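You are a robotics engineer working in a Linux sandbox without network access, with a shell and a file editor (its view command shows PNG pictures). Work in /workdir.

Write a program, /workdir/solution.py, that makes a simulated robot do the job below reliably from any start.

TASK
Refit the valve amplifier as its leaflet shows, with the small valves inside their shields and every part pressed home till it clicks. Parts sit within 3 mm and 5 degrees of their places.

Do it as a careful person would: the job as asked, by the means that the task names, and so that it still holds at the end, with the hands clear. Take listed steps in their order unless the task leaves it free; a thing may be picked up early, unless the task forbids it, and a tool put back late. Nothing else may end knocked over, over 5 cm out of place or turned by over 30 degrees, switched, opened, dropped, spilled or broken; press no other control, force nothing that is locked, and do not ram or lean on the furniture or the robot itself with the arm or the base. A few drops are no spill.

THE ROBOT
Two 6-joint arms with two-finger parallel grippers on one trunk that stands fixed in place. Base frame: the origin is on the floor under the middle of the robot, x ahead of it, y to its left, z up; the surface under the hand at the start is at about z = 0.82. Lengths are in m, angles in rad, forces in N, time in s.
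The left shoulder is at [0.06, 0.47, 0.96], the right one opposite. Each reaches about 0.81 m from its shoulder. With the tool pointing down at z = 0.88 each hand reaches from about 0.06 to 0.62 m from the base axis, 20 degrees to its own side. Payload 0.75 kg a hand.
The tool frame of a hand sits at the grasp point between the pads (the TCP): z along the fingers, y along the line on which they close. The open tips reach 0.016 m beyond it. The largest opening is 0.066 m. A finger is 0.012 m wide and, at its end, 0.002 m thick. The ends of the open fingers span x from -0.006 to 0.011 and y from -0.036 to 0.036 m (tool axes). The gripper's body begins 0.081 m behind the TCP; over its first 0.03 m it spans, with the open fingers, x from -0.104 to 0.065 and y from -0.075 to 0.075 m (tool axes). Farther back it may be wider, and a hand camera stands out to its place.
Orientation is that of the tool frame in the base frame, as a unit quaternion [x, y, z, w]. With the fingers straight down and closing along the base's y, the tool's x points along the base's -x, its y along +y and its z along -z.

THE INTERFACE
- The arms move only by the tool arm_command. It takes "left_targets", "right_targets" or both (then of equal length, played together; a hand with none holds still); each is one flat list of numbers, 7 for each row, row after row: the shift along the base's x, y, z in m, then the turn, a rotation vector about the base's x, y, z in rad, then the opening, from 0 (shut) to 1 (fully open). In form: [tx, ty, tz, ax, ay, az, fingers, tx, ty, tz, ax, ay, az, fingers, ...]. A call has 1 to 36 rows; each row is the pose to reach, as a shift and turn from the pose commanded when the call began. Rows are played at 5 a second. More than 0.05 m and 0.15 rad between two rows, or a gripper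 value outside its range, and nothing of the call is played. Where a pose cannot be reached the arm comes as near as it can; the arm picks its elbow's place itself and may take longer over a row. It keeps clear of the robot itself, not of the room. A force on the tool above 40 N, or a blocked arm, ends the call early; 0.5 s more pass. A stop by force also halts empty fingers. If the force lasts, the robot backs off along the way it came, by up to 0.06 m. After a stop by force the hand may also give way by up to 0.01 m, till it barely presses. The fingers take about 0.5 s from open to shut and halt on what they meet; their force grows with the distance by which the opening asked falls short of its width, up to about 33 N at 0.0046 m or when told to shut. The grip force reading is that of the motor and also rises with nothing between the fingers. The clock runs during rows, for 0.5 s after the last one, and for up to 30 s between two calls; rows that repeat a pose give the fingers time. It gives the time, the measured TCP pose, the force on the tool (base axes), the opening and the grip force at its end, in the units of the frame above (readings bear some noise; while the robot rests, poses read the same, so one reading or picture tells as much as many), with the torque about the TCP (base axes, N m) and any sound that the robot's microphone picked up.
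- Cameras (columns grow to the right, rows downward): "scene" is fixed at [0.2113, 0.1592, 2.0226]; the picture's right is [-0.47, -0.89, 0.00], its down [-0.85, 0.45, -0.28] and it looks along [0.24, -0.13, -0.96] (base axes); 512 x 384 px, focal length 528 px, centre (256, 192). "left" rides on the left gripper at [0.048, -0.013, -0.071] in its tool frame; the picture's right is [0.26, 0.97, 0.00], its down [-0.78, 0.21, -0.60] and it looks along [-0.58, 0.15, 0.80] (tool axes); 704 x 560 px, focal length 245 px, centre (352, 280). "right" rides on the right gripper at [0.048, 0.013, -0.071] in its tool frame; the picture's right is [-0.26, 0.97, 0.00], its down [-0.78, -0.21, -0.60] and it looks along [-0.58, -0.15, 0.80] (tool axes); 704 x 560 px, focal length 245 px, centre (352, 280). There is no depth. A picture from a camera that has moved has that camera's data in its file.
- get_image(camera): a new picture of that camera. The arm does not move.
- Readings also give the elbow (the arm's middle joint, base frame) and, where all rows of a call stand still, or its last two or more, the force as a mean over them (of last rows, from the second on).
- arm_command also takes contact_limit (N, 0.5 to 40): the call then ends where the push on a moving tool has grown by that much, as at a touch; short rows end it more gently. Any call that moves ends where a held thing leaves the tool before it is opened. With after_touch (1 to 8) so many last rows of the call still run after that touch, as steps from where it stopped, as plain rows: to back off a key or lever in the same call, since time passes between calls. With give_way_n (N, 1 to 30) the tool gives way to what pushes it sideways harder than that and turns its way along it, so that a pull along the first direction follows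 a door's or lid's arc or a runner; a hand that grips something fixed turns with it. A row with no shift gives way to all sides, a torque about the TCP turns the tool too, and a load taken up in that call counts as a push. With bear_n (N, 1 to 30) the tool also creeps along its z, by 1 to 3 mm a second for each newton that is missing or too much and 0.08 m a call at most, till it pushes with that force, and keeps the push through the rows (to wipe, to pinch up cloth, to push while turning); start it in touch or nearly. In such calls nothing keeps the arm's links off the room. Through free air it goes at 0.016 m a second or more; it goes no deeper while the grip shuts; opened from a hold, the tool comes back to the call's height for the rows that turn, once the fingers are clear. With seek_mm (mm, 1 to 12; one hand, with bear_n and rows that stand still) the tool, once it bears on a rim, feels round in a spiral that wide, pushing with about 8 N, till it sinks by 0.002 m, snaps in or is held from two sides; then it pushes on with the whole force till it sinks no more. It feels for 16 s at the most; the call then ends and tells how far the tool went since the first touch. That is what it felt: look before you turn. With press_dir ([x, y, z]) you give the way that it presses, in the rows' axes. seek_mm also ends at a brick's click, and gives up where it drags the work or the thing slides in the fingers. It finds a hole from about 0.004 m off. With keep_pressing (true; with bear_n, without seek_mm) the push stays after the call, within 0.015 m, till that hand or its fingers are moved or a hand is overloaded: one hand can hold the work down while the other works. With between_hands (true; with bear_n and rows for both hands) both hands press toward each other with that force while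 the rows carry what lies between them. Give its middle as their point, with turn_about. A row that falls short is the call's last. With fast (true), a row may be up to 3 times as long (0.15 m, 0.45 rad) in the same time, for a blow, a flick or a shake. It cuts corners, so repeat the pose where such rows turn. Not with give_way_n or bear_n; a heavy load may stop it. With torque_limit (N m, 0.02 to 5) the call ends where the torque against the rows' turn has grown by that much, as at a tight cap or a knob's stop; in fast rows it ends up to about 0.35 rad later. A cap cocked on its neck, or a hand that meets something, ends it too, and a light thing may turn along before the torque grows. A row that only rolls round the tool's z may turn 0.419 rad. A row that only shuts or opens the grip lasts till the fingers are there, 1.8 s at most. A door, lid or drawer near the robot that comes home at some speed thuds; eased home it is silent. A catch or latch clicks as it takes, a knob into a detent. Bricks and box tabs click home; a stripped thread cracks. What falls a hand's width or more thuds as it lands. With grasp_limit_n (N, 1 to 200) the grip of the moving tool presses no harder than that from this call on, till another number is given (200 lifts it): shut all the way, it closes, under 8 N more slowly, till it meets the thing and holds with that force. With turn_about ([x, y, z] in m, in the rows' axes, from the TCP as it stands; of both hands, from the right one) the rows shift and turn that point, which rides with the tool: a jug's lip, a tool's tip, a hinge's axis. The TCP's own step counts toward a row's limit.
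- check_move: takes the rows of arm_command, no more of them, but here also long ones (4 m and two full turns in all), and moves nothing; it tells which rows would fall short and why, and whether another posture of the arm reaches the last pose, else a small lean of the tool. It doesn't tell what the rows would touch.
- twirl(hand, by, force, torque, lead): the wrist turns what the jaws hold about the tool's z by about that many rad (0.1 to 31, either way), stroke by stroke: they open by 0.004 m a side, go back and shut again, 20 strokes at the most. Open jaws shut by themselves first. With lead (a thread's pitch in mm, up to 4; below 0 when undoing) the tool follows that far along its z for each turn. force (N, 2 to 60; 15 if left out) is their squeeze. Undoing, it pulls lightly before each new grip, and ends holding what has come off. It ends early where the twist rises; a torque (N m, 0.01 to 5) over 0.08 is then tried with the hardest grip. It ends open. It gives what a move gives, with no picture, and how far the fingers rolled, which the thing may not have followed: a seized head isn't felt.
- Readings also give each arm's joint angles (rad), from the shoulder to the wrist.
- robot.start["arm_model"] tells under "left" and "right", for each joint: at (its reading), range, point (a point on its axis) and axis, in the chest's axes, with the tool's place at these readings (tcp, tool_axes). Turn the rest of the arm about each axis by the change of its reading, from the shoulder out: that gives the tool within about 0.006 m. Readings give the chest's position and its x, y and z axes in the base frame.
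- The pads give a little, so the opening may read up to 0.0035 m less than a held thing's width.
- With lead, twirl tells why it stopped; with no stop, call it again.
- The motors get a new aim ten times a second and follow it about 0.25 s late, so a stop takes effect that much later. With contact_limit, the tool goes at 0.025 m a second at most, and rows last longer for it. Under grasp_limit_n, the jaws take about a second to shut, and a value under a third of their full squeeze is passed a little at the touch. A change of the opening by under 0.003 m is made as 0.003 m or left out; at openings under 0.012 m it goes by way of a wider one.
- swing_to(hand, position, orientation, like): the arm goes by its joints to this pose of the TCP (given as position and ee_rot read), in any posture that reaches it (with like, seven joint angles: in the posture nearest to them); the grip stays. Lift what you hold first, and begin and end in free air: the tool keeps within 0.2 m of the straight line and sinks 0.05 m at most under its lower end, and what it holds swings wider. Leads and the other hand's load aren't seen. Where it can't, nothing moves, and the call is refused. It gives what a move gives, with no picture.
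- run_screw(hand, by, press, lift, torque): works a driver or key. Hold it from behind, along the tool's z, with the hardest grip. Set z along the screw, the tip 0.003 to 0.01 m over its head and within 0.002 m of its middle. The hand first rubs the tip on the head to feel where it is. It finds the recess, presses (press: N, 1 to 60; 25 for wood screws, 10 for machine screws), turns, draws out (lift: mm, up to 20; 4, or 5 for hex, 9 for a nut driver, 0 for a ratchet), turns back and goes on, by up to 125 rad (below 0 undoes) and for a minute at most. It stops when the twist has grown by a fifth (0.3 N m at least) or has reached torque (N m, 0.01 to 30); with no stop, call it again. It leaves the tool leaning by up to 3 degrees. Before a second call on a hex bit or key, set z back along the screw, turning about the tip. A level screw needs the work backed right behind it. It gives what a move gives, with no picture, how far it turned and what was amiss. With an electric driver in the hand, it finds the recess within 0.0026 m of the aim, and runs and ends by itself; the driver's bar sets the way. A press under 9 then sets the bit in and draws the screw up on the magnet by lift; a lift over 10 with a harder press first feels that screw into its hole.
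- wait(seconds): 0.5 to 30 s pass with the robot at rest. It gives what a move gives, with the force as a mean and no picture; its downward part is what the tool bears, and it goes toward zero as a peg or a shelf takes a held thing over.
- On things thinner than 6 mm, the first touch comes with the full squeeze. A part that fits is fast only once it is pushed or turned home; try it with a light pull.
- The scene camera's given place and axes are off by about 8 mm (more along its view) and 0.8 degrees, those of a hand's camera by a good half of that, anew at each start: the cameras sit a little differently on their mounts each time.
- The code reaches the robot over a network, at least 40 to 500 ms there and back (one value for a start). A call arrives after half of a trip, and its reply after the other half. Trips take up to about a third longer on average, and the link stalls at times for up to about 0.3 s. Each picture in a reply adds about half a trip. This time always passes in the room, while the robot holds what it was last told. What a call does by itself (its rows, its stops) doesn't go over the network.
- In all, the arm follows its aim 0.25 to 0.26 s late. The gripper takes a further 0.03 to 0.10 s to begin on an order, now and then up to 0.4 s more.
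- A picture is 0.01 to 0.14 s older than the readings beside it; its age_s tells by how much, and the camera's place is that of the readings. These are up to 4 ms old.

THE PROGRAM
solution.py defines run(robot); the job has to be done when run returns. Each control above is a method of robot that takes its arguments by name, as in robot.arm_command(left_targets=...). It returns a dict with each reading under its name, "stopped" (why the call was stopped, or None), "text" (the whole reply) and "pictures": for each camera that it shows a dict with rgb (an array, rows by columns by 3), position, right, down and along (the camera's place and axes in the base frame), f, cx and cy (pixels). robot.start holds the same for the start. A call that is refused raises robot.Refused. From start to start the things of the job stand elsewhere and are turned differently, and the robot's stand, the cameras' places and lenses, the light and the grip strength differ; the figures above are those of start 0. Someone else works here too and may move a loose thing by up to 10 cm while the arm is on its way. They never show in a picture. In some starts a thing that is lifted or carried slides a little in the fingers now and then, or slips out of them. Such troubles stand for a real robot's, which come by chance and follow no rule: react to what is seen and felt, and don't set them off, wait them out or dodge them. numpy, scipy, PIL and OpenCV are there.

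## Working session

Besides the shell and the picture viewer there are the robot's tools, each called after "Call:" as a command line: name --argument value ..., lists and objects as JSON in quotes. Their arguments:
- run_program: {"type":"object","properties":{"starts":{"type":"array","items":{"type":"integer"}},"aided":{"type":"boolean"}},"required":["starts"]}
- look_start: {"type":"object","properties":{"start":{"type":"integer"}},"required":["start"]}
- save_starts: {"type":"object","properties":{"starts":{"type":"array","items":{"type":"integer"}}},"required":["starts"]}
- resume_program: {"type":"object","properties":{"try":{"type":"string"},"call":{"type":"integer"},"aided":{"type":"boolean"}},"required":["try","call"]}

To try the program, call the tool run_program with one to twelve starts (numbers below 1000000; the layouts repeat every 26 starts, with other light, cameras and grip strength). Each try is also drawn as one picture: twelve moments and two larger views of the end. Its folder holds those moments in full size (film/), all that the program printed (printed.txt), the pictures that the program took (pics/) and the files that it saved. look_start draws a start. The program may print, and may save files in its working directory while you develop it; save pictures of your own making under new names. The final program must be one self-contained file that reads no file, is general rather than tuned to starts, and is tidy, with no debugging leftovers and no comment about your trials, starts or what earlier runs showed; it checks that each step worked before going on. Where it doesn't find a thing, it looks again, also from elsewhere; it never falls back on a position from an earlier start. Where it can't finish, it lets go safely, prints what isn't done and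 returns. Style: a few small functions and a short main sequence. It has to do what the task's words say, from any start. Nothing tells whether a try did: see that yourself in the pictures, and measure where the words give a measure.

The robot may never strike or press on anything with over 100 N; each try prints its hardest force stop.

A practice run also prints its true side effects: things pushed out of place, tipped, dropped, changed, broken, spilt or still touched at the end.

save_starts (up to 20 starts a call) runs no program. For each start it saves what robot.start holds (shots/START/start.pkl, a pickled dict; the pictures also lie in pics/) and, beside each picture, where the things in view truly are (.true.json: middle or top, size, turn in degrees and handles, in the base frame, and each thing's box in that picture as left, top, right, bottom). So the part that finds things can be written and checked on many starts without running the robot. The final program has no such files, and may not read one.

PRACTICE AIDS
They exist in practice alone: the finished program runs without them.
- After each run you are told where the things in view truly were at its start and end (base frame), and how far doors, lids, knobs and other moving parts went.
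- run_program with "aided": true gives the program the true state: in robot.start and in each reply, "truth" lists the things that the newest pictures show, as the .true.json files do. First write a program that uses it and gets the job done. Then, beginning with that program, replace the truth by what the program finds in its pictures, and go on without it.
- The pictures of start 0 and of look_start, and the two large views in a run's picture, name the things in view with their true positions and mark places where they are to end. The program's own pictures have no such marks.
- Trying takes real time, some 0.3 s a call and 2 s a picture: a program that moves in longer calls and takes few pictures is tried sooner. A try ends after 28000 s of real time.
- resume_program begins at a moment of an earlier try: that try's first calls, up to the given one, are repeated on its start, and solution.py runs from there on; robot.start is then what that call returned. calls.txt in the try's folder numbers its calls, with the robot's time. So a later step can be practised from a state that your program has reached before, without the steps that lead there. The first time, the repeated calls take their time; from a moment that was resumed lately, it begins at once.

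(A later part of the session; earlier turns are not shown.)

Call:
run_program --starts '[16,10]' --aided true

```text
start 16: the program ran to its end; ended at 237 s after 101 calls; force stops 0; side effects: amp rectifier is still touched; picture: runs/016_start16/film.png
truly, at the start (base frame, m): red-based valve middle [0.601, 0.34, 0.878], turned -100.0 degrees; blue capacitor middle [0.589, 0.269, 0.861], turned -100.0 degrees; black-based valve middle [0.577, 0.198, 0.872], turned -100.0 degrees; black-based valve middle [0.52, 0.208, 0.872], turned -100.0 degrees; small valve middle [0.544, 0.35, 0.858], turned -100.0 degrees; small valve middle [0.532, 0.279, 0.858], turned -100.0 degrees; valve shield middle [0.587, -0.212, 0.87], turned -80.0 degrees; valve shield middle [0.599, -0.282, 0.87], turned -80.0 degrees; red pilot jewel middle [0.611, -0.353, 0.846], turned -80.0 degrees; cream knob middle [0.526, -0.239, 0.847], turned 154.0 degrees; brown knob middle [0.54, -0.319, 0.847], turned 43.0 degrees; brown knob middle [0.559, -0.387, 0.847], turned -112.0 degrees; padded envelope middle [0.35, -0.81, 0.827], turned -88.0 degrees; thank-you card middle [0.58, -0.71, 0.82], turned -90.0 degrees; postal scale power switch middle [0.524, 0.645, 0.851], turned to -10.0 degrees (shut -10.0, open 10.0); postal scale tare button middle [0.525, 0.48, 0.849], slid to -0.0 (shut 0.0, open 0.003)
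truly, at the end (base frame, m): red-based valve middle [0.39, 0.174, 0.85], turned 139.0 degrees; blue capacitor middle [0.589, 0.269, 0.861], turned -100.0 degrees; black-based valve middle [0.577, 0.198, 0.872], turned -100.0 degrees; black-based valve middle [0.52, 0.208, 0.872], turned -100.0 degrees; small valve middle [0.544, 0.35, 0.858], turned -100.0 degrees; small valve middle [0.532, 0.279, 0.858], turned -100.0 degrees; valve shield middle [0.587, -0.212, 0.87], turned -80.0 degrees; valve shield middle [0.599, -0.282, 0.87], turned -80.0 degrees; red pilot jewel middle [0.611, -0.353, 0.846], turned -80.0 degrees; cream knob middle [0.526, -0.239, 0.847], turned 154.0 degrees; brown knob middle [0.54, -0.319, 0.847], turned 43.0 degrees; brown knob middle [0.559, -0.387, 0.847], turned -112.0 degrees; valve board middle [0.56, 0.274, 0.829], turned -100.0 degrees; amplifier chassis middle [0.58, -0.005, 0.864], turned -90.0 degrees; barcode scanner power switch middle [0.674, 0.34, 0.843], turned to -10.0 degrees (shut -10.0, open 10.0); postal scale tare button middle [0.525, 0.48, 0.849], slid to -0.0 (shut 0.0, open 0.003)
truly, parts that move: postal scale power switch turns from -10 (shut) to 10 (open) degrees: -10 at the start, -10 to -10 on the way, -10 at the end; postal scale tare button slides from 0 (shut) to 3 (open) mm: -0 at the start, -0 to -0 on the way, -0 at the end; barcode scanner power switch turns from -10 (shut) to 10 (open) degrees: -10 at the start, -10 to -10 on the way, -10 at the end; impulse sealer timer dial turns from 0 (shut) to 120 (open) degrees: 0 at the start, 0 to 0 on the way, 0 at the end; impulse sealer arm turns from -48 (shut) to 0 (open) degrees: -48 at the start, -48 to -48 on the way, -48 at the end
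empty_hands(crew)
    ~~~~~~~~~~~^^^^^^
  File "/workdir/dev.py", line 23, in g
    try: r=f(*a,**k)
           ~^^^^^^^^
  File "/workdir/core.py", line 1736, in empty_hands
    set_down(crew, arm, min(stopovers(crew.bench, relief, arm.held.kind),
    ~~~~~~~~^^^^^^^^^^^^^^^^^^^^^^^^^^^^^^^^^^^^^^^^^^^^^^^^^^^^^^^^^^^^^
                            key=lambda pose: Holds(arm, relief, [arm.held], pose, 0.012).cost[0]))
                            ^^^^^^^^^^^^^^^^^^^^^^^^^^^^^^^^^^^^^^^^^^^^^^^^^^^^^^^^^^^^^^^^^^^^^^
  File "/workdir/dev.py", line 23, in g
    try: r=f(*a,**k)
           ~^^^^^^^^
  File "/workdir/core.py", line 1616, in set_down
    q, opening = hover(crew, arm, lambda: target, False)
                 ~~~~~^^^^^^^^^^^^^^^^^^^^^^^^^^^^^^^^^^
  File "/workdir/core.py", line 1590, in hover
    sight_held(crew, arm, views)
    ~~~~~~~~~~^^^^^^^^^^^^^^^^^^
  File "/workdir/core.py", line 1569, in sight_held
    arm.held, score = fit_held(views, arm.held, *arm.pose)
                      ~~~~~~~~^^^^^^^^^^^^^^^^^^^^^^^^^^^^
  File "/workdir/dev.py", line 23, in g
    try: r=f(*a,**k)
           ~^^^^^^^^
  File "/workdir/core.py", line 1215, in fit_held
    slips = np.vstack([0 * spreads, climb(functools.partial(score, coarse=True), slips, spreads, 4)])
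                                    ~~~~~^^^^^^^^^^^^^^^^^^^^^^^^^^^^^^^^^^^^^^^^^^^^^^^^^^^^^^^^^^
  File "/workdir/core.py", line 1034, in climb
    scores = in_batches(score, trials.reshape(-1, middles.shape[1])).reshape(-1, tries)
             ~~~~~~~~~~^^^^^^^^^^^^^^^^^^^^^^^^^^^^^^^^^^^^^^^^^^^^^
  File "/workdir/core.py", line 1025, in in_batches
    return np.concatenate([score(poses[first:first + 1500]) for first in range(0, len(poses), 1500)])
                           ~~~~~^^^^^^^^^^^^^^^^^^^^^^^^^^^
  File "/workdir/core.py", line 1208, in score
    turned = dot(rot_y(slips[:, 3]), held.axis + slips[:, 4:] * [0, 1, 0]) @ axes.T
             ~~~^^^^^^^^^^^^^^^^^^^^^^^^^^^^^^^^^^^^^^^^^^^^^^^^^^^^^^^^^^
  File "/workdir/core.py", line 50, in dot
    return np.einsum("...i,...i", a, b)
           ~~~~~~~~~^^^^^^^^^^^^^^^^^^^
    return c_einsum(*operands, **kwargs)
ValueError: operands could not be broadcast together with remapped shapes [original->remapped]: (432,3,3)->(432,3,3) (432,3)->(432,3) 
calls 101 pics 41 cpu 37 real 262 MB 400

start 10: the program ran to its end; ended at 219 s after 103 calls; force stops 0; side effects: amp rectifier is still touched; picture: runs/016_start10/film.png
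truly, at the start (base frame, m): red-based valve middle [0.6, 0.344, 0.878], turned -97.0 degrees; blue capacitor middle [0.592, 0.272, 0.861], turned -97.0 degrees; black-based valve middle [0.583, 0.201, 0.872], turned -97.0 degrees; black-based valve middle [0.525, 0.207, 0.872], turned -97.0 degrees; small valve middle [0.529, 0.398, 0.83], turned 105.0 degrees; small valve middle [0.534, 0.279, 0.858], turned -97.0 degrees; valve shield middle [0.612, -0.222, 0.87], turned -94.0 degrees; valve shield middle [0.606, -0.293, 0.87], turned -94.0 degrees; red pilot jewel middle [0.601, -0.365, 0.846], turned -94.0 degrees; cream knob middle [0.554, -0.217, 0.847], turned -94.0 degrees; brown knob middle [0.56, -0.264, 0.847], turned 134.0 degrees; brown knob middle [0.543, -0.361, 0.847], turned -94.0 degrees; valve board middle [0.563, 0.276, 0.829], turned -97.0 degrees; amplifier chassis middle [0.58, -0.005, 0.864], turned -90.0 degrees; postal scale tare button middle [0.525, 0.48, 0.849], slid to -0.0 (shut 0.0, open 0.003); barcode scanner power switch middle [0.675, 0.34, 0.843], turned to -10.0 degrees (shut -10.0, open 10.0)
truly, at the end (base frame, m): red-based valve middle [0.392, 0.169, 0.851], turned 136.0 degrees; blue capacitor middle [0.592, 0.272, 0.861], turned -97.0 degrees; black-based valve middle [0.583, 0.201, 0.872], turned -97.0 degrees; black-based valve middle [0.525, 0.207, 0.872], turned -97.0 degrees; small valve middle [0.529, 0.398, 0.83], turned 105.0 degrees; small valve middle [0.534, 0.279, 0.858], turned -97.0 degrees; valve shield middle [0.612, -0.222, 0.87], turned -94.0 degrees; valve shield middle [0.606, -0.293, 0.87], turned -94.0 degrees; red pilot jewel middle [0.601, -0.365, 0.846], turned -94.0 degrees; cream knob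 middle [0.554, -0.217, 0.847], turned -94.0 degrees; brown knob middle [0.56, -0.264, 0.847], turned 134.0 degrees; brown knob middle [0.543, -0.361, 0.847], turned -94.0 degrees; amplifier chassis middle [0.58, -0.005, 0.864], turned -90.0 degrees; valve board middle [0.563, 0.276, 0.829], turned -97.0 degrees; barcode scanner power switch middle [0.675, 0.34, 0.843], turned to -10.0 degrees (shut -10.0, open 10.0); postal scale tare button middle [0.525, 0.48, 0.849], slid to -0.0 (shut 0.0, open 0.003)
truly, parts that move: postal scale tare button slides from 0 (shut) to 3 (open) mm: -0 at the start, -0 to -0 on the way, -0 at the end; barcode scanner power switch turns from -10 (shut) to 10 (open) degrees: -10 at the start, -10 to -10 on the way, -10 at the end; postal scale power switch turns from -10 (shut) to 10 (open) degrees: -10 at the start, -10 to -10 on the way, -10 at the end; impulse sealer arm turns from -48 (shut) to 0 (open) degrees: -48 at the start, -48 to -48 on the way, -48 at the end; impulse sealer timer dial turns from 0 (shut) to 120 (open) degrees: 0 at the start, 0 to 0 on the way, 0 at the end
empty_hands(crew)
    ~~~~~~~~~~~^^^^^^
  File "/workdir/dev.py", line 23, in g
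    try: r=f(*a,**k)
           ~^^^^^^^^
  File "/workdir/core.py", line 1736, in empty_hands
    set_down(crew, arm, min(stopovers(crew.bench, relief, arm.held.kind),
    ~~~~~~~~^^^^^^^^^^^^^^^^^^^^^^^^^^^^^^^^^^^^^^^^^^^^^^^^^^^^^^^^^^^^^
                            key=lambda pose: Holds(arm, relief, [arm.held], pose, 0.012).cost[0]))
                            ^^^^^^^^^^^^^^^^^^^^^^^^^^^^^^^^^^^^^^^^^^^^^^^^^^^^^^^^^^^^^^^^^^^^^^
  File "/workdir/dev.py", line 23, in g
    try: r=f(*a,**k)
           ~^^^^^^^^
  File "/workdir/core.py", line 1616, in set_down
    q, opening = hover(crew, arm, lambda: target, False)
                 ~~~~~^^^^^^^^^^^^^^^^^^^^^^^^^^^^^^^^^^
  File "/workdir/core.py", line 1590, in hover
    sight_held(crew, arm, views)
    ~~~~~~~~~~^^^^^^^^^^^^^^^^^^
  File "/workdir/core.py", line 1569, in sight_held
    arm.held, score = fit_held(views, arm.held, *arm.pose)
                      ~~~~~~~~^^^^^^^^^^^^^^^^^^^^^^^^^^^^
  File "/workdir/dev.py", line 23, in g
    try: r=f(*a,**k)
           ~^^^^^^^^
  File "/workdir/core.py", line 1215, in fit_held
    slips = np.vstack([0 * spreads, climb(functools.partial(score, coarse=True), slips, spreads, 4)])
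                                    ~~~~~^^^^^^^^^^^^^^^^^^^^^^^^^^^^^^^^^^^^^^^^^^^^^^^^^^^^^^^^^^
  File "/workdir/core.py", line 1034, in climb
    scores = in_batches(score, trials.reshape(-1, middles.shape[1])).reshape(-1, tries)
             ~~~~~~~~~~^^^^^^^^^^^^^^^^^^^^^^^^^^^^^^^^^^^^^^^^^^^^^
  File "/workdir/core.py", line 1025, in in_batches
    return np.concatenate([score(poses[first:first + 1500]) for first in range(0, len(poses), 1500)])
                           ~~~~~^^^^^^^^^^^^^^^^^^^^^^^^^^^
  File "/workdir/core.py", line 1208, in score
    turned = dot(rot_y(slips[:, 3]), held.axis + slips[:, 4:] * [0, 1, 0]) @ axes.T
             ~~~^^^^^^^^^^^^^^^^^^^^^^^^^^^^^^^^^^^^^^^^^^^^^^^^^^^^^^^^^^
  File "/workdir/core.py", line 50, in dot
    return np.einsum("...i,...i", a, b)
           ~~~~~~~~~^^^^^^^^^^^^^^^^^^^
    return c_einsum(*operands, **kwargs)
ValueError: operands could not be broadcast together with remapped shapes [original->remapped]: (432,3,3)->(432,3,3) (432,3)->(432,3) 
calls 103 pics 41 cpu 41 real 251 MB 401
```

```bash
cd /workdir; ls; wc -l src/*.py dev.py harness.py; cat runs/016_start16/steps.txt; cat runs/016_start16/printed.txt | tail -30; cat runs/016_start10/steps.txt
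```

```text
__pycache__
am.py
ba1.py
build.py
core.py
data.py
dev.py
em.py
exp.py
fitall.py
harness.py
kin.py
lst.py
mont.py
pics
recal.py
runs
shots
solution.py
src
src_old
start0
t.py
tplan.py
tsearch.py
v
vis.py
  115 src/a_geom.py
  172 src/b_arm.py
  204 src/c_calib.py
  295 src/d_world.py
   57 src/e_view.py
  176 src/f_sight.py
  199 src/g_find.py
  166 src/h_plan.py
  376 src/i_act.py
   62 dev.py
   72 harness.py
 1894 total
[39 p17 t70 c3] calibrate (array([ 0.58, -0.01, -0.01]), np.True_)
[39 p17 t70 c3] chassis [ 0.58 -0.01 -0.01]
[39 p17 t70 c3] STEP 1 red-based valve
[39 p17 t70 c3]  take_stock
[72 p33 t137 c32]  boards {'left': array([-17.9, 279.8, -10. ]), 'right': array([ -14. , -282.1,    8. ])}
[72 p33 t137 c32]     blue capacitor [ 11.3 274.8  41.5] tilt 0 head 0
[72 p33 t137 c32]     black-based valve [-58.5 214.   52. ] tilt 0 head 0
[72 p33 t137 c32]     black-based valve [ -1.5 203.9  52. ] tilt 0 head 0
[72 p33 t137 c32]     red-based valve [ 23.9 345.3  58.5] tilt 0 head 0
[72 p33 t137 c32]     brown knob [ -45.3 -313.3   27. ] tilt 0 head 0
[72 p33 t137 c32]     valve shield [  15.1 -278.4   50.3] tilt 0 head 0
[72 p33 t137 c32]     brown knob [ -26.5 -380.3   27. ] tilt 0 head 0
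[72 p33 t137 c32]     valve shield [   3.9 -207.3   50.3] tilt 0 head 0
[72 p33 t137 c32]     cream knob [ -57.6 -233.    27. ] tilt 0 head 0
[72 p33 t137 c32]     small valve [-32.7 355.6  38. ] tilt 0 head 0
[72 p33 t137 c32]     small valve [-45.3 284.9  38. ] tilt 0 head 0
[72 p33 t137 c32]     red pilot jewel [  26.7 -347.7   26.5] tilt 0 head 0
[79 p36 t184 c34]  look red-based valve [ 24.5 345.1  58.5] tilt 0 head 0 0.25 3  err [-1.1  0.4  0.5] truetilt 0
[79 p36 t184 c34]  plan 4.4 left held foot [46.9  0.  44.3] ang -50.0 to red-based valve [45.6 24.7 93.5] tilt 0 head 0
[82 p37 t190 c34]  last look [-0.7  1.4  0. ]  err [-1.7  1.8  0.5] truetilt 0
[89 p37 t202 c34]  picked w 36.3 held foot [47.3  0.  44.3] ang -50.0
[94 p39 t214 c35]  chassis [1.4 0.6 0.3] 0.03 2 views
[94 p39 t214 c36]  chassis [ 13.7 123.4   4.2] 0.00 2 views
[94 p39 t214 c36]  TROUBLE fit_part the chassis is not to be seen
[94 p39 t214 c36] empty_hands
[101 p41 t237 c37] Traceback (most recent call last):
  File "/workdir/dev.py", line 60, in run
    try: (main(R,S) if main else core.run(R))
                                 ~~~~~~~~^^^
  File "/workdir/core.py", line 1749, in run
    empty_hands(crew)
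    ~~~~~~~~~~~^^^^^^
  File "/workdir/dev.py", line 23, in g
    try: r=f(*a,**k)
           ~^^^^^^^^
  File "/workdir/core.py", line 1736, in empty_hands
    set_down(crew, arm, min(stopovers(crew.bench, relief, arm.held.kind),
    ~~~~~~~~^^^^^^^^^^^^^^^^^^^^^^^^^^^^^^^^^^^^^^^^^^^^^^^^^^^^^^^^^^^^^
                            key=lambda pose: Holds(arm, relief, [arm.held], pose, 0.012).cost[0]))
                            ^^^^^^^^^^^^^^^^^^^^^^^^^^^^^^^^^^^^^^^^^^^^^^^^^^^^^^^^^^^^^^^^^^^^^^
  File "/workdir/dev.py", line 23, in g
    try: r=f(*a,**k)
           ~^^^^^^^^
  File "/workdir/core.py", line 1616, in set_down
    q, opening = hover(crew, arm, lambda: target, False)
                 ~~~~~^^^^^^^^^^^^^^^^^^^^^^^^^^^^^^^^^^
  File "/workdir/core.py", line 1590, in hover
    sight_held(crew, arm, views)
    ~~~~~~~~~~^^^^^^^^^^^^^^^^^^
  File "/workdir/core.py", line 1569, in sight_held
    arm.held, score = fit_held(views, arm.held, *arm.pose)
                      ~~~~~~~~^^^^^^^^^^^^^^^^^^^^^^^^^^^^
  File "/workdir/dev.py", line 23, in g
    try: r=f(*a,**k)
           ~^^^^^^^^
  File "/workdir/core.py", line 1215, in fit_held
    slips = np.vstack([0 * spreads, climb(functools.partial(score, coarse=True), slips, spreads, 4)])
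                                    ~~~~~^^^^^^^^^^^^^^^^^^^^^^^^^^^^^^^^^^^^^^^^^^^^^^^^^^^^^^^^^^
  File "/workdir/core.py", line 1034, in climb
    scores = in_batches(score, trials.reshape(-1, middles.shape[1])).reshape(-1, tries)
             ~~~~~~~~~~^^^^^^^^^^^^^^^^^^^^^^^^^^^^^^^^^^^^^^^^^^^^^
  File "/workdir/core.py", line 1025, in in_batches
    return np.concatenate([score(poses[first:first + 1500]) for first in range(0, len(poses), 1500)])
                           ~~~~~^^^^^^^^^^^^^^^^^^^^^^^^^^^
  File "/workdir/core.py", line 1208, in score
    turned = dot(rot_y(slips[:, 3]), held.axis + slips[:, 4:] * [0, 1, 0]) @ axes.T
             ~~~^^^^^^^^^^^^^^^^^^^^^^^^^^^^^^^^^^^^^^^^^^^^^^^^^^^^^^^^^^
  File "/workdir/core.py", line 50, in dot
    return np.einsum("...i,...i", a, b)
           ~~~~~~~~~^^^^^^^^^^^^^^^^^^^
    return c_einsum(*operands, **kwargs)
ValueError: operands could not be broadcast together with remapped shapes [original->remapped]: (432,3,3)->(432,3,3) (432,3)->(432,3) 

    q, opening = hover(crew, arm, lambda: target, False)
                 ~~~~~^^^^^^^^^^^^^^^^^^^^^^^^^^^^^^^^^^
  File "/workdir/core.py", line 1590, in hover
    sight_held(crew, arm, views)
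    ~~~~~~~~~~^^^^^^^^^^^^^^^^^^
  File "/workdir/core.py", line 1569, in sight_held
    arm.held, score = fit_held(views, arm.held, *arm.pose)
                      ~~~~~~~~^^^^^^^^^^^^^^^^^^^^^^^^^^^^
  File "/workdir/dev.py", line 23, in g
    try: r=f(*a,**k)
           ~^^^^^^^^
  File "/workdir/core.py", line 1215, in fit_held
    slips = np.vstack([0 * spreads, climb(functools.partial(score, coarse=True), slips, spreads, 4)])
                                    ~~~~~^^^^^^^^^^^^^^^^^^^^^^^^^^^^^^^^^^^^^^^^^^^^^^^^^^^^^^^^^^
  File "/workdir/core.py", line 1034, in climb
    scores = in_batches(score, trials.reshape(-1, middles.shape[1])).reshape(-1, tries)
             ~~~~~~~~~~^^^^^^^^^^^^^^^^^^^^^^^^^^^^^^^^^^^^^^^^^^^^^
  File "/workdir/core.py", line 1025, in in_batches
    return np.concatenate([score(poses[first:first + 1500]) for first in range(0, len(poses), 1500)])
                           ~~~~~^^^^^^^^^^^^^^^^^^^^^^^^^^^
  File "/workdir/core.py", line 1208, in score
    turned = dot(rot_y(slips[:, 3]), held.axis + slips[:, 4:] * [0, 1, 0]) @ axes.T
             ~~~^^^^^^^^^^^^^^^^^^^^^^^^^^^^^^^^^^^^^^^^^^^^^^^^^^^^^^^^^^
  File "/workdir/core.py", line 50, in dot
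    return np.einsum("...i,...i", a, b)
           ~~~~~~~~~^^^^^^^^^^^^^^^^^^^
    return c_einsum(*operands, **kwargs)
ValueError: operands could not be broadcast together with remapped shapes [original->remapped]: (432,3,3)->(432,3,3) (432,3)->(432,3) 
calls 101 pics 41 cpu 37 real 262 MB 400
[39 p17 t60 c3] calibrate (array([ 0.58, -0.  , -0.  ]), np.True_)
[39 p17 t60 c3] chassis [ 0.58 -0.   -0.  ]
[39 p17 t60 c3] STEP 1 red-based valve
[39 p17 t60 c3]  take_stock
[72 p33 t117 c35]  boards {'left': array([-18.9, 281.8,  -6. ]), 'right': array([  -4. , -285.5,   -4. ])}
[72 p33 t117 c35]     blue capacitor [ 11.5 278.7  41.5] tilt 0 head 0
[72 p33 t117 c35]     black-based valve [-54.3 213.5  52. ] tilt 0 head 0
[72 p33 t117 c35]     black-based valve [  2.9 206.6  52. ] tilt 0 head 0
[72 p33 t117 c35]     red-based valve [ 20.6 349.1  58.5] tilt 0 head 0
[72 p33 t117 c35]     valve shield [  25.4 -287.6   50.3] tilt 0 head 0
[72 p33 t117 c35]     brown knob [ -37.  -355.1   27. ] tilt 0 head 0
[72 p33 t117 c35]     brown knob [ -20.9 -258.3   27. ] tilt 0 head 0
[72 p33 t117 c35]     small valve [-52.3 402.5  10.2] tilt 90 head 162
[72 p33 t117 c35]     valve shield [  31.1 -216.3   50.3] tilt 0 head 0
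[72 p33 t117 c35]     cream knob [ -27.3 -211.5   27. ] tilt 0 head 0
[72 p33 t117 c35]     small valve [-45.8 285.1  38. ] tilt 0 head 0
[72 p33 t117 c35]     red pilot jewel [  20.2 -359.3   26.5] tilt 0 head 0
[79 p36 t167 c37]  look red-based valve [ 19.9 349.9  58.5] tilt 0 head 0 0.28 3  err [-0.1  0.9  0.5] truetilt 0
[79 p36 t167 c37]  plan 4.3 left held foot [46.9  0.  44.3] ang -50.0 to red-based valve [45.3 25.3 93.5] tilt 0 head 0
[82 p37 t172 c37]  last look [-0.2  0.   0. ]  err [-0.4  1.   0.5] truetilt 0
[90 p37 t182 c37]  picked w 36.5 held foot [48.3  0.  44.5] ang -50.0
[96 p39 t198 c38]  chassis [1.5 0.1 0.1] 0.04 2 views
[96 p39 t198 c40]  chassis [-49.9  58.7  -3.1] 0.00 2 views
[96 p39 t198 c40]  TROUBLE fit_part the chassis is not to be seen
[96 p39 t198 c40] empty_hands
[103 p41 t219 c41] Traceback (most recent call last):
  File "/workdir/dev.py", line 60, in run
    try: (main(R,S) if main else core.run(R))
                                 ~~~~~~~~^^^
  File "/workdir/core.py", line 1749, in run
    empty_hands(crew)
    ~~~~~~~~~~~^^^^^^
  File "/workdir/dev.py", line 23, in g
    try: r=f(*a,**k)
           ~^^^^^^^^
  File "/workdir/core.py", line 1736, in empty_hands
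    set_down(crew, arm, min(stopovers(crew.bench, relief, arm.held.kind),
    ~~~~~~~~^^^^^^^^^^^^^^^^^^^^^^^^^^^^^^^^^^^^^^^^^^^^^^^^^^^^^^^^^^^^^
                            key=lambda pose: Holds(arm, relief, [arm.held], pose, 0.012).cost[0]))
                            ^^^^^^^^^^^^^^^^^^^^^^^^^^^^^^^^^^^^^^^^^^^^^^^^^^^^^^^^^^^^^^^^^^^^^^
  File "/workdir/dev.py", line 23, in g
    try: r=f(*a,**k)
           ~^^^^^^^^
  File "/workdir/core.py", line 1616, in set_down
    q, opening = hover(crew, arm, lambda: target, False)
                 ~~~~~^^^^^^^^^^^^^^^^^^^^^^^^^^^^^^^^^^
  File "/workdir/core.py", line 1590, in hover
    sight_held(crew, arm, views)
    ~~~~~~~~~~^^^^^^^^^^^^^^^^^^
  File "/workdir/core.py", line 1569, in sight_held
    arm.held, score = fit_held(views, arm.held, *arm.pose)
                      ~~~~~~~~^^^^^^^^^^^^^^^^^^^^^^^^^^^^
  File "/workdir/dev.py", line 23, in g
    try: r=f(*a,**k)
           ~^^^^^^^^
  File "/workdir/core.py", line 1215, in fit_held
    slips = np.vstack([0 * spreads, climb(functools.partial(score, coarse=True), slips, spreads, 4)])
                                    ~~~~~^^^^^^^^^^^^^^^^^^^^^^^^^^^^^^^^^^^^^^^^^^^^^^^^^^^^^^^^^^
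  File "/workdir/core.py", line 1034, in climb
    scores = in_batches(score, trials.reshape(-1, middles.shape[1])).reshape(-1, tries)
             ~~~~~~~~~~^^^^^^^^^^^^^^^^^^^^^^^^^^^^^^^^^^^^^^^^^^^^^
  File "/workdir/core.py", line 1025, in in_batches
    return np.concatenate([score(poses[first:first + 1500]) for first in range(0, len(poses), 1500)])
                           ~~~~~^^^^^^^^^^^^^^^^^^^^^^^^^^^
  File "/workdir/core.py", line 1208, in score
    turned = dot(rot_y(slips[:, 3]), held.axis + slips[:, 4:] * [0, 1, 0]) @ axes.T
             ~~~^^^^^^^^^^^^^^^^^^^^^^^^^^^^^^^^^^^^^^^^^^^^^^^^^^^^^^^^^^
  File "/workdir/core.py", line 50, in dot
    return np.einsum("...i,...i", a, b)
           ~~~~~~~~~^^^^^^^^^^^^^^^^^^^
    return c_einsum(*operands, **kwargs)
ValueError: operands could not be broadcast together with remapped shapes [original->remapped]: (432,3,3)->(432,3,3) (432,3)->(432,3) 
```

```bash
cd /workdir; cat src/a_geom.py src/b_arm.py
```

```text
import copy
import functools
import itertools

import cv2
import numpy as np
from scipy.ndimage import map_coordinates, maximum_filter, minimum_filter1d
from scipy.optimize import least_squares
from scipy.spatial.transform import Rotation

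MM = 1e-3
UP = np.array([0.0, 0.0, 1.0])
TABLE, BOARD, DECK, RING_TOP = 0.82, 0.838, 0.86, 0.8715


class Trouble(Exception):
    """A step did not go as planned."""


# ---------------------------------------------------------------- geometry

def rot(vector):
    return Rotation.from_rotvec(vector).as_matrix()


def rotvec(matrix):
    return Rotation.from_matrix(matrix).as_rotvec()


def plane_turn(angle, i, j):
    m = np.zeros(np.shape(angle) + (3, 3))
    m[..., i, i] = m[..., j, j] = np.cos(angle)
    m[..., j, i], m[..., i, j], m[..., 3 - i - j, 3 - i - j] = np.sin(angle), -np.sin(angle), 1
    return m


def rot_y(angle):
    return plane_turn(angle, 2, 0)


def rot_z(angle):
    return plane_turn(angle, 0, 1)


def norm(v):
    return np.linalg.norm(v, axis=-1)


def dot(a, b):
    return np.einsum("...i,...i", a, b)


def unit(v):
    return v / np.maximum(norm(v), 1e-12)[..., None]


def heading(v):
    return np.arctan2(v[..., 1], v[..., 0])


def level(head):
    return rot_z(head)[..., 0]


def frame_along(axis):
    """Axes with z along this one and y level."""
    return rot_z(heading(axis)) @ rot_y(np.arccos(np.clip(axis[..., 2], -1, 1)))


def combinations(*values):
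    """Every combination of the values, as one flat array for each."""
    return [v.ravel() for v in np.meshgrid(*values, indexing="ij")]


def tool_axes(head, lean):
    """The tool with its jaws level, leaning from straight down toward a heading."""
    return rot_z(head) @ rot_y(np.pi - lean)


class Camera:
    """A pinhole camera with its picture."""

    def __init__(self, place, axes, focal, rgb):
        self.place, self.axes, self.focal, self.rgb = np.asarray(place, float), axes, focal, rgb
        self.middle = (np.array(rgb.shape[1::-1]) - 1) / 2

    @classmethod
    def of(cls, picture):
        axes = np.array([picture["right"], picture["down"], picture["along"]]).T
        return cls(picture["position"], rot(rotvec(axes)), picture["f"], picture["rgb"])

    def pixel(self, points):
        v = (points - self.place) @ self.axes
        return v[..., :2] / np.maximum(v[..., 2:], 1e-3) * self.focal + self.middle

    def ray(self, pixels):
        v = (np.asarray(pixels, float) - self.middle) / self.focal
        return np.concatenate([v, np.ones(v.shape[:-1] + (1,))], -1) @ self.axes.T

    def on_plane(self, pixels, z):
        d = self.ray(pixels)
        return self.place + d * ((z - self.place[2]) / d[..., 2:])

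    def moved(self, turn, shift):
        return Camera(self.place + shift, rot(turn) @ self.axes, self.focal, self.rgb)

    def sample(self, image, points):
        """The image's values where a two-dimensional array of points is seen."""
        uv = self.pixel(points).astype(np.float32)
        return cv2.remap(image, uv[..., 0], uv[..., 1], cv2.INTER_LINEAR)


def level_grid(corner, shape, z, step=MM):
    i, j = np.indices(shape)
    return np.stack([corner[0] + i * step, corner[1] + j * step, np.full(shape, z)], -1)


# ---------------------------------------------------------------- the arms

JOINT_RANGE = np.array([[-3.0, 3.0], [-1.75, 1.2], [0.45, 3.0], [-2.9, 2.9], [0.2, 2.1], [-2.95, 2.95]])
LINKS = np.array([[0, 0, 0], [0.0595, 0, 0.3], [0, 0, 0.2], [0, 0, 0.1], [0, 0, 0.105], [0, 0, 0.095]])
LINK_MASS = np.array([0, 0.8, 0.32, 0.4, 0.25, 0.75])
FRICTION = np.array([0.0045, 0.011, 0.008, 0.003, 0.002, 0.005])  # rad by which a joint trails its motor
SAG = np.array([0, 0.0026, 0.002, 0.015, 0.006, 0])  # rad for each N m of the arm's weight
SOFTNESS = np.array([0.005, 0.0047, 0.0033, 0.015, 0.01, 0.02])  # rad for each N m of a push
MAX_OPENING = 0.066


class Arm:
    """One arm. Joint angles are true ones: the readings plus the calibrated offsets."""

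    def __init__(self, robot, name):
        self.robot, self.name, self.reply = robot, name, robot.start
        self.side = 1 if name == "right" else -1
        self.shoulder = np.array([0.06, -0.47 * self.side, 0.96])
        self.offsets, self.mount = np.zeros(6), np.zeros(6)
        self.opening, self.held, self.heard = MAX_OPENING, None, ""
        self.slack = np.zeros(6)
        self.aim = self.joints + self.sag(self.joints)
        self.rest = self.inverse(self.shoulder + [0.24, -0.04 * self.side, 0.14], tool_axes(0, 0.1))

    def chain(self, q):
        """The tool's place and axes, and a point on and the direction of each joint's axis."""
        zero = np.zeros(q.shape[:-1])
        place, axes, points, directions = self.shoulder + zero[..., None], rot_z(zero), [], []
        for i in range(6):
            pitch = i in (1, 2, 4)
            points.append(place)
            directions.append(axes[..., 1] if pitch else axes[..., 2] * self.side)
            axes = axes @ (rot_y(q[..., i]) if pitch else rot_z(q[..., i] * self.side))
            place = place + axes @ LINKS[i]
        return place, axes, np.stack(points, -2), np.stack(directions, -2)

    def forward(self, q):
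        return self.chain(q)[:2]

    def inverse(self, place, axes):
        """The joint angles of tool poses, with the elbow up and the wrist bent; NaN where out of reach."""
        wrist = place - 0.2 * axes[..., 2] - self.shoulder
        upper, crank = np.hypot(0.0595, 0.3), np.arctan2(0.0595, 0.3)
        bend = np.arccos(np.clip((dot(wrist, wrist) - upper ** 2 - 0.09) / (0.6 * upper), -1, 1))
        raised = (np.arctan2(norm(wrist[..., :2]), wrist[..., 2])
                  - np.arctan2(0.3 * np.sin(bend), upper + 0.3 * np.cos(bend)))
        m = rot_y(-raised - bend) @ rot_z(-heading(wrist)) @ axes
        q = np.stack([heading(wrist) * self.side, raised - crank, bend + crank, heading(m[..., 2]) * self.side,
                      np.arccos(np.clip(m[..., 2, 2], -1, 1)),
                      np.arctan2(m[..., 2, 1], -m[..., 2, 0]) * self.side], -1)
        free = np.all((q > JOINT_RANGE[:, 0]) & (q < JOINT_RANGE[:, 1]), -1)
        free &= q[..., 4] < 1.85 + 0.25 * np.cos(q[..., 5])
        return np.where(free[..., None], q, np.nan)

    def sag(self, q):
        """How far the motors have to aim beyond q to carry the arm's weight."""
        _, _, points, directions = self.chain(q)
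        middles = (points + points[..., [1, 2, 3, 4, 5, 5], :]) / 2
        levers = np.stack([LINK_MASS[j:] @ (middles[..., j:, :] - points[..., j:j + 1, :]) for j in range(6)], -2)
        return SAG * dot(np.cross(levers, 9.81 * UP), directions)

    def strain(self, q, point, force):
        """How far the motors have to aim beyond q to push with a force at a point, without tilting the tool."""
        _, _, points, directions = self.chain(q)
        return SOFTNESS * (np.cross(directions, point - points) @ force)

    @property
    def joints(self):
        return np.delete(self.reply[self.name + "_joint angles"], 2) + self.offsets

    @property
    def width(self):
        return self.reply[self.name + "_grip_width"]

    @property
    def pose(self):
        q = self.joints
        place, axes = self.forward(q)
        return place + self.reply[self.name + "_position"] - self.forward(q - self.offsets)[0], axes

    def true_camera(self, camera, readings, offsets, mount):
        """Where a camera truly is, given where the motors' readings put it."""
        (read_place, place), (read_axes, axes) = self.forward(np.array([readings, readings + offsets]))
        local = read_axes.T @ (camera.place - read_place) + mount[3:]
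        return Camera(place + axes @ local, axes @ rot(mount[:3]) @ read_axes.T @ camera.axes,
                      camera.focal, camera.rgb)

    @property
    def eye(self):
        """The hand's camera in the tool's frame."""
        start = self.robot.start
        camera = Camera.of(start["pictures"][self.name])
        axes = Rotation.from_quat(start[self.name + "_ee_rot"]).as_matrix()
        return Camera(axes.T @ (camera.place - start[self.name + "_position"]) + self.mount[3:],
                      rot(self.mount[:3]) @ axes.T @ camera.axes, camera.focal, camera.rgb)

    def play(self, aims, **options):
        """Sends the motors through these aims, a row each. Tells whether all were played."""
        for first in range(0, len(aims), 36):
            part, before, last_aim = np.array(aims[first:first + 36]), self.joints, self.aim
            place0, axes0 = self.forward(self.aim - self.offsets)
            places, axes = self.forward(part - self.offsets)
            rows = np.c_[places - place0, rotvec(axes @ axes0.T), np.full(len(part), self.opening / MAX_OPENING)]
            self.reply = self.robot.arm_command(**{self.name + "_targets": rows.ravel().tolist()}, **options)
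            self.heard += "".join(line for line in self.reply["text"].splitlines() if line.startswith("heard"))
            self.aim, moved = part[-1], self.joints - before
            self.slack = np.where(abs(moved) > 0.0025, np.sign(moved),
                                  np.clip(self.slack + (self.aim - last_aim) / FRICTION, -1, 1))
            if self.reply["stopped"]:
                self.aim = self.joints + self.sag(self.joints)
                return False
        return True

    def lengths(self, way):
        """The length of each piece of a way, by whichever is most: shift, turn or the joints' change."""
        places, axes = self.forward(way)
        turns = norm(rotvec(axes[1:] @ axes[:-1].transpose(0, 2, 1)))
        return np.max([norm(np.diff(places, axis=0)), turns / 3, abs(np.diff(way, axis=0)).max(1) / 4], 0) + 1e-9

    def between(self, start, end):
        """Close steps along the joints' straight way."""
        return np.linspace(start, end, int(self.lengths(np.linspace(start, end, 6)).sum() / 0.008) + 2)

    def paced(self, aims, step):
        """Rows along a way, each about a step long."""
        clock = np.r_[0, np.cumsum(self.lengths(aims) / step)]
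        times = np.linspace(0, clock[-1], int(clock[-1]) + 2)[1:]
        return [np.array([np.interp(t, clock, angles) for angles in aims.T]) for t in times]

    def move(self, way, step=0.035):
        """Goes along a way of joint angles, making up for sag and friction."""
        way, slack = np.vstack([self.joints, way]), [self.slack]
        for change in np.diff(way, axis=0):
            slack.append(np.clip(slack[-1] + change / 0.0015, -1, 1))
        aims = np.vstack([self.aim, (way + self.sag(way) + FRICTION * slack)[1:]])
        rows = self.paced(aims, np.minimum(step, 0.04))
        done = self.play(rows + rows[-1:])
        self.slack = slack[-1]
        return done

    def settle(self, q, tolerance, point=np.zeros(3)):
        """Nudges the joints till a point of the tool is where it would be at q."""
        place, axes = self.forward(q)
        for _ in range(5):
            now_place, now_axes = self.pose
            miss = norm(place - now_place + (axes - now_axes) @ point)
            if miss < tolerance and norm(rotvec(axes @ now_axes.T)) < 0.015:
                break
            error = q - self.joints
            error[abs(error) < [0.0009, 0.0009, 0.0012, 0.003, 0.003, 0.005]] = 0
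            change = error + 0.8 * FRICTION * (np.sign(error) - self.slack) * (error != 0)
            self.play([self.aim + np.clip(change, -0.02, 0.02)] * 2)

    def sync(self):
        """Tells the motors their aim outright, as it is unknown at first and after a stop."""
        q = self.joints + self.sag(self.joints) - self.offsets
        place, axes = self.forward(q)
        self.reply = self.robot.swing_to(hand=self.name, position=place.tolist(), like=np.insert(q, 2, 0).tolist(),
                                         orientation=Rotation.from_matrix(axes).as_quat().tolist())
        self.aim, self.slack = q + self.offsets, np.zeros(6)

    def grip(self, opening, **options):
        self.opening = float(np.clip(opening, 0, MAX_OPENING))
        self.play([self.aim] * 2, **options)

    def picture(self):
        return Camera.of(self.robot.get_image(camera=self.name)["pictures"][self.name])

    def look(self):
        return self.true_camera(self.picture(), self.joints - self.offsets, self.offsets, self.mount)
```

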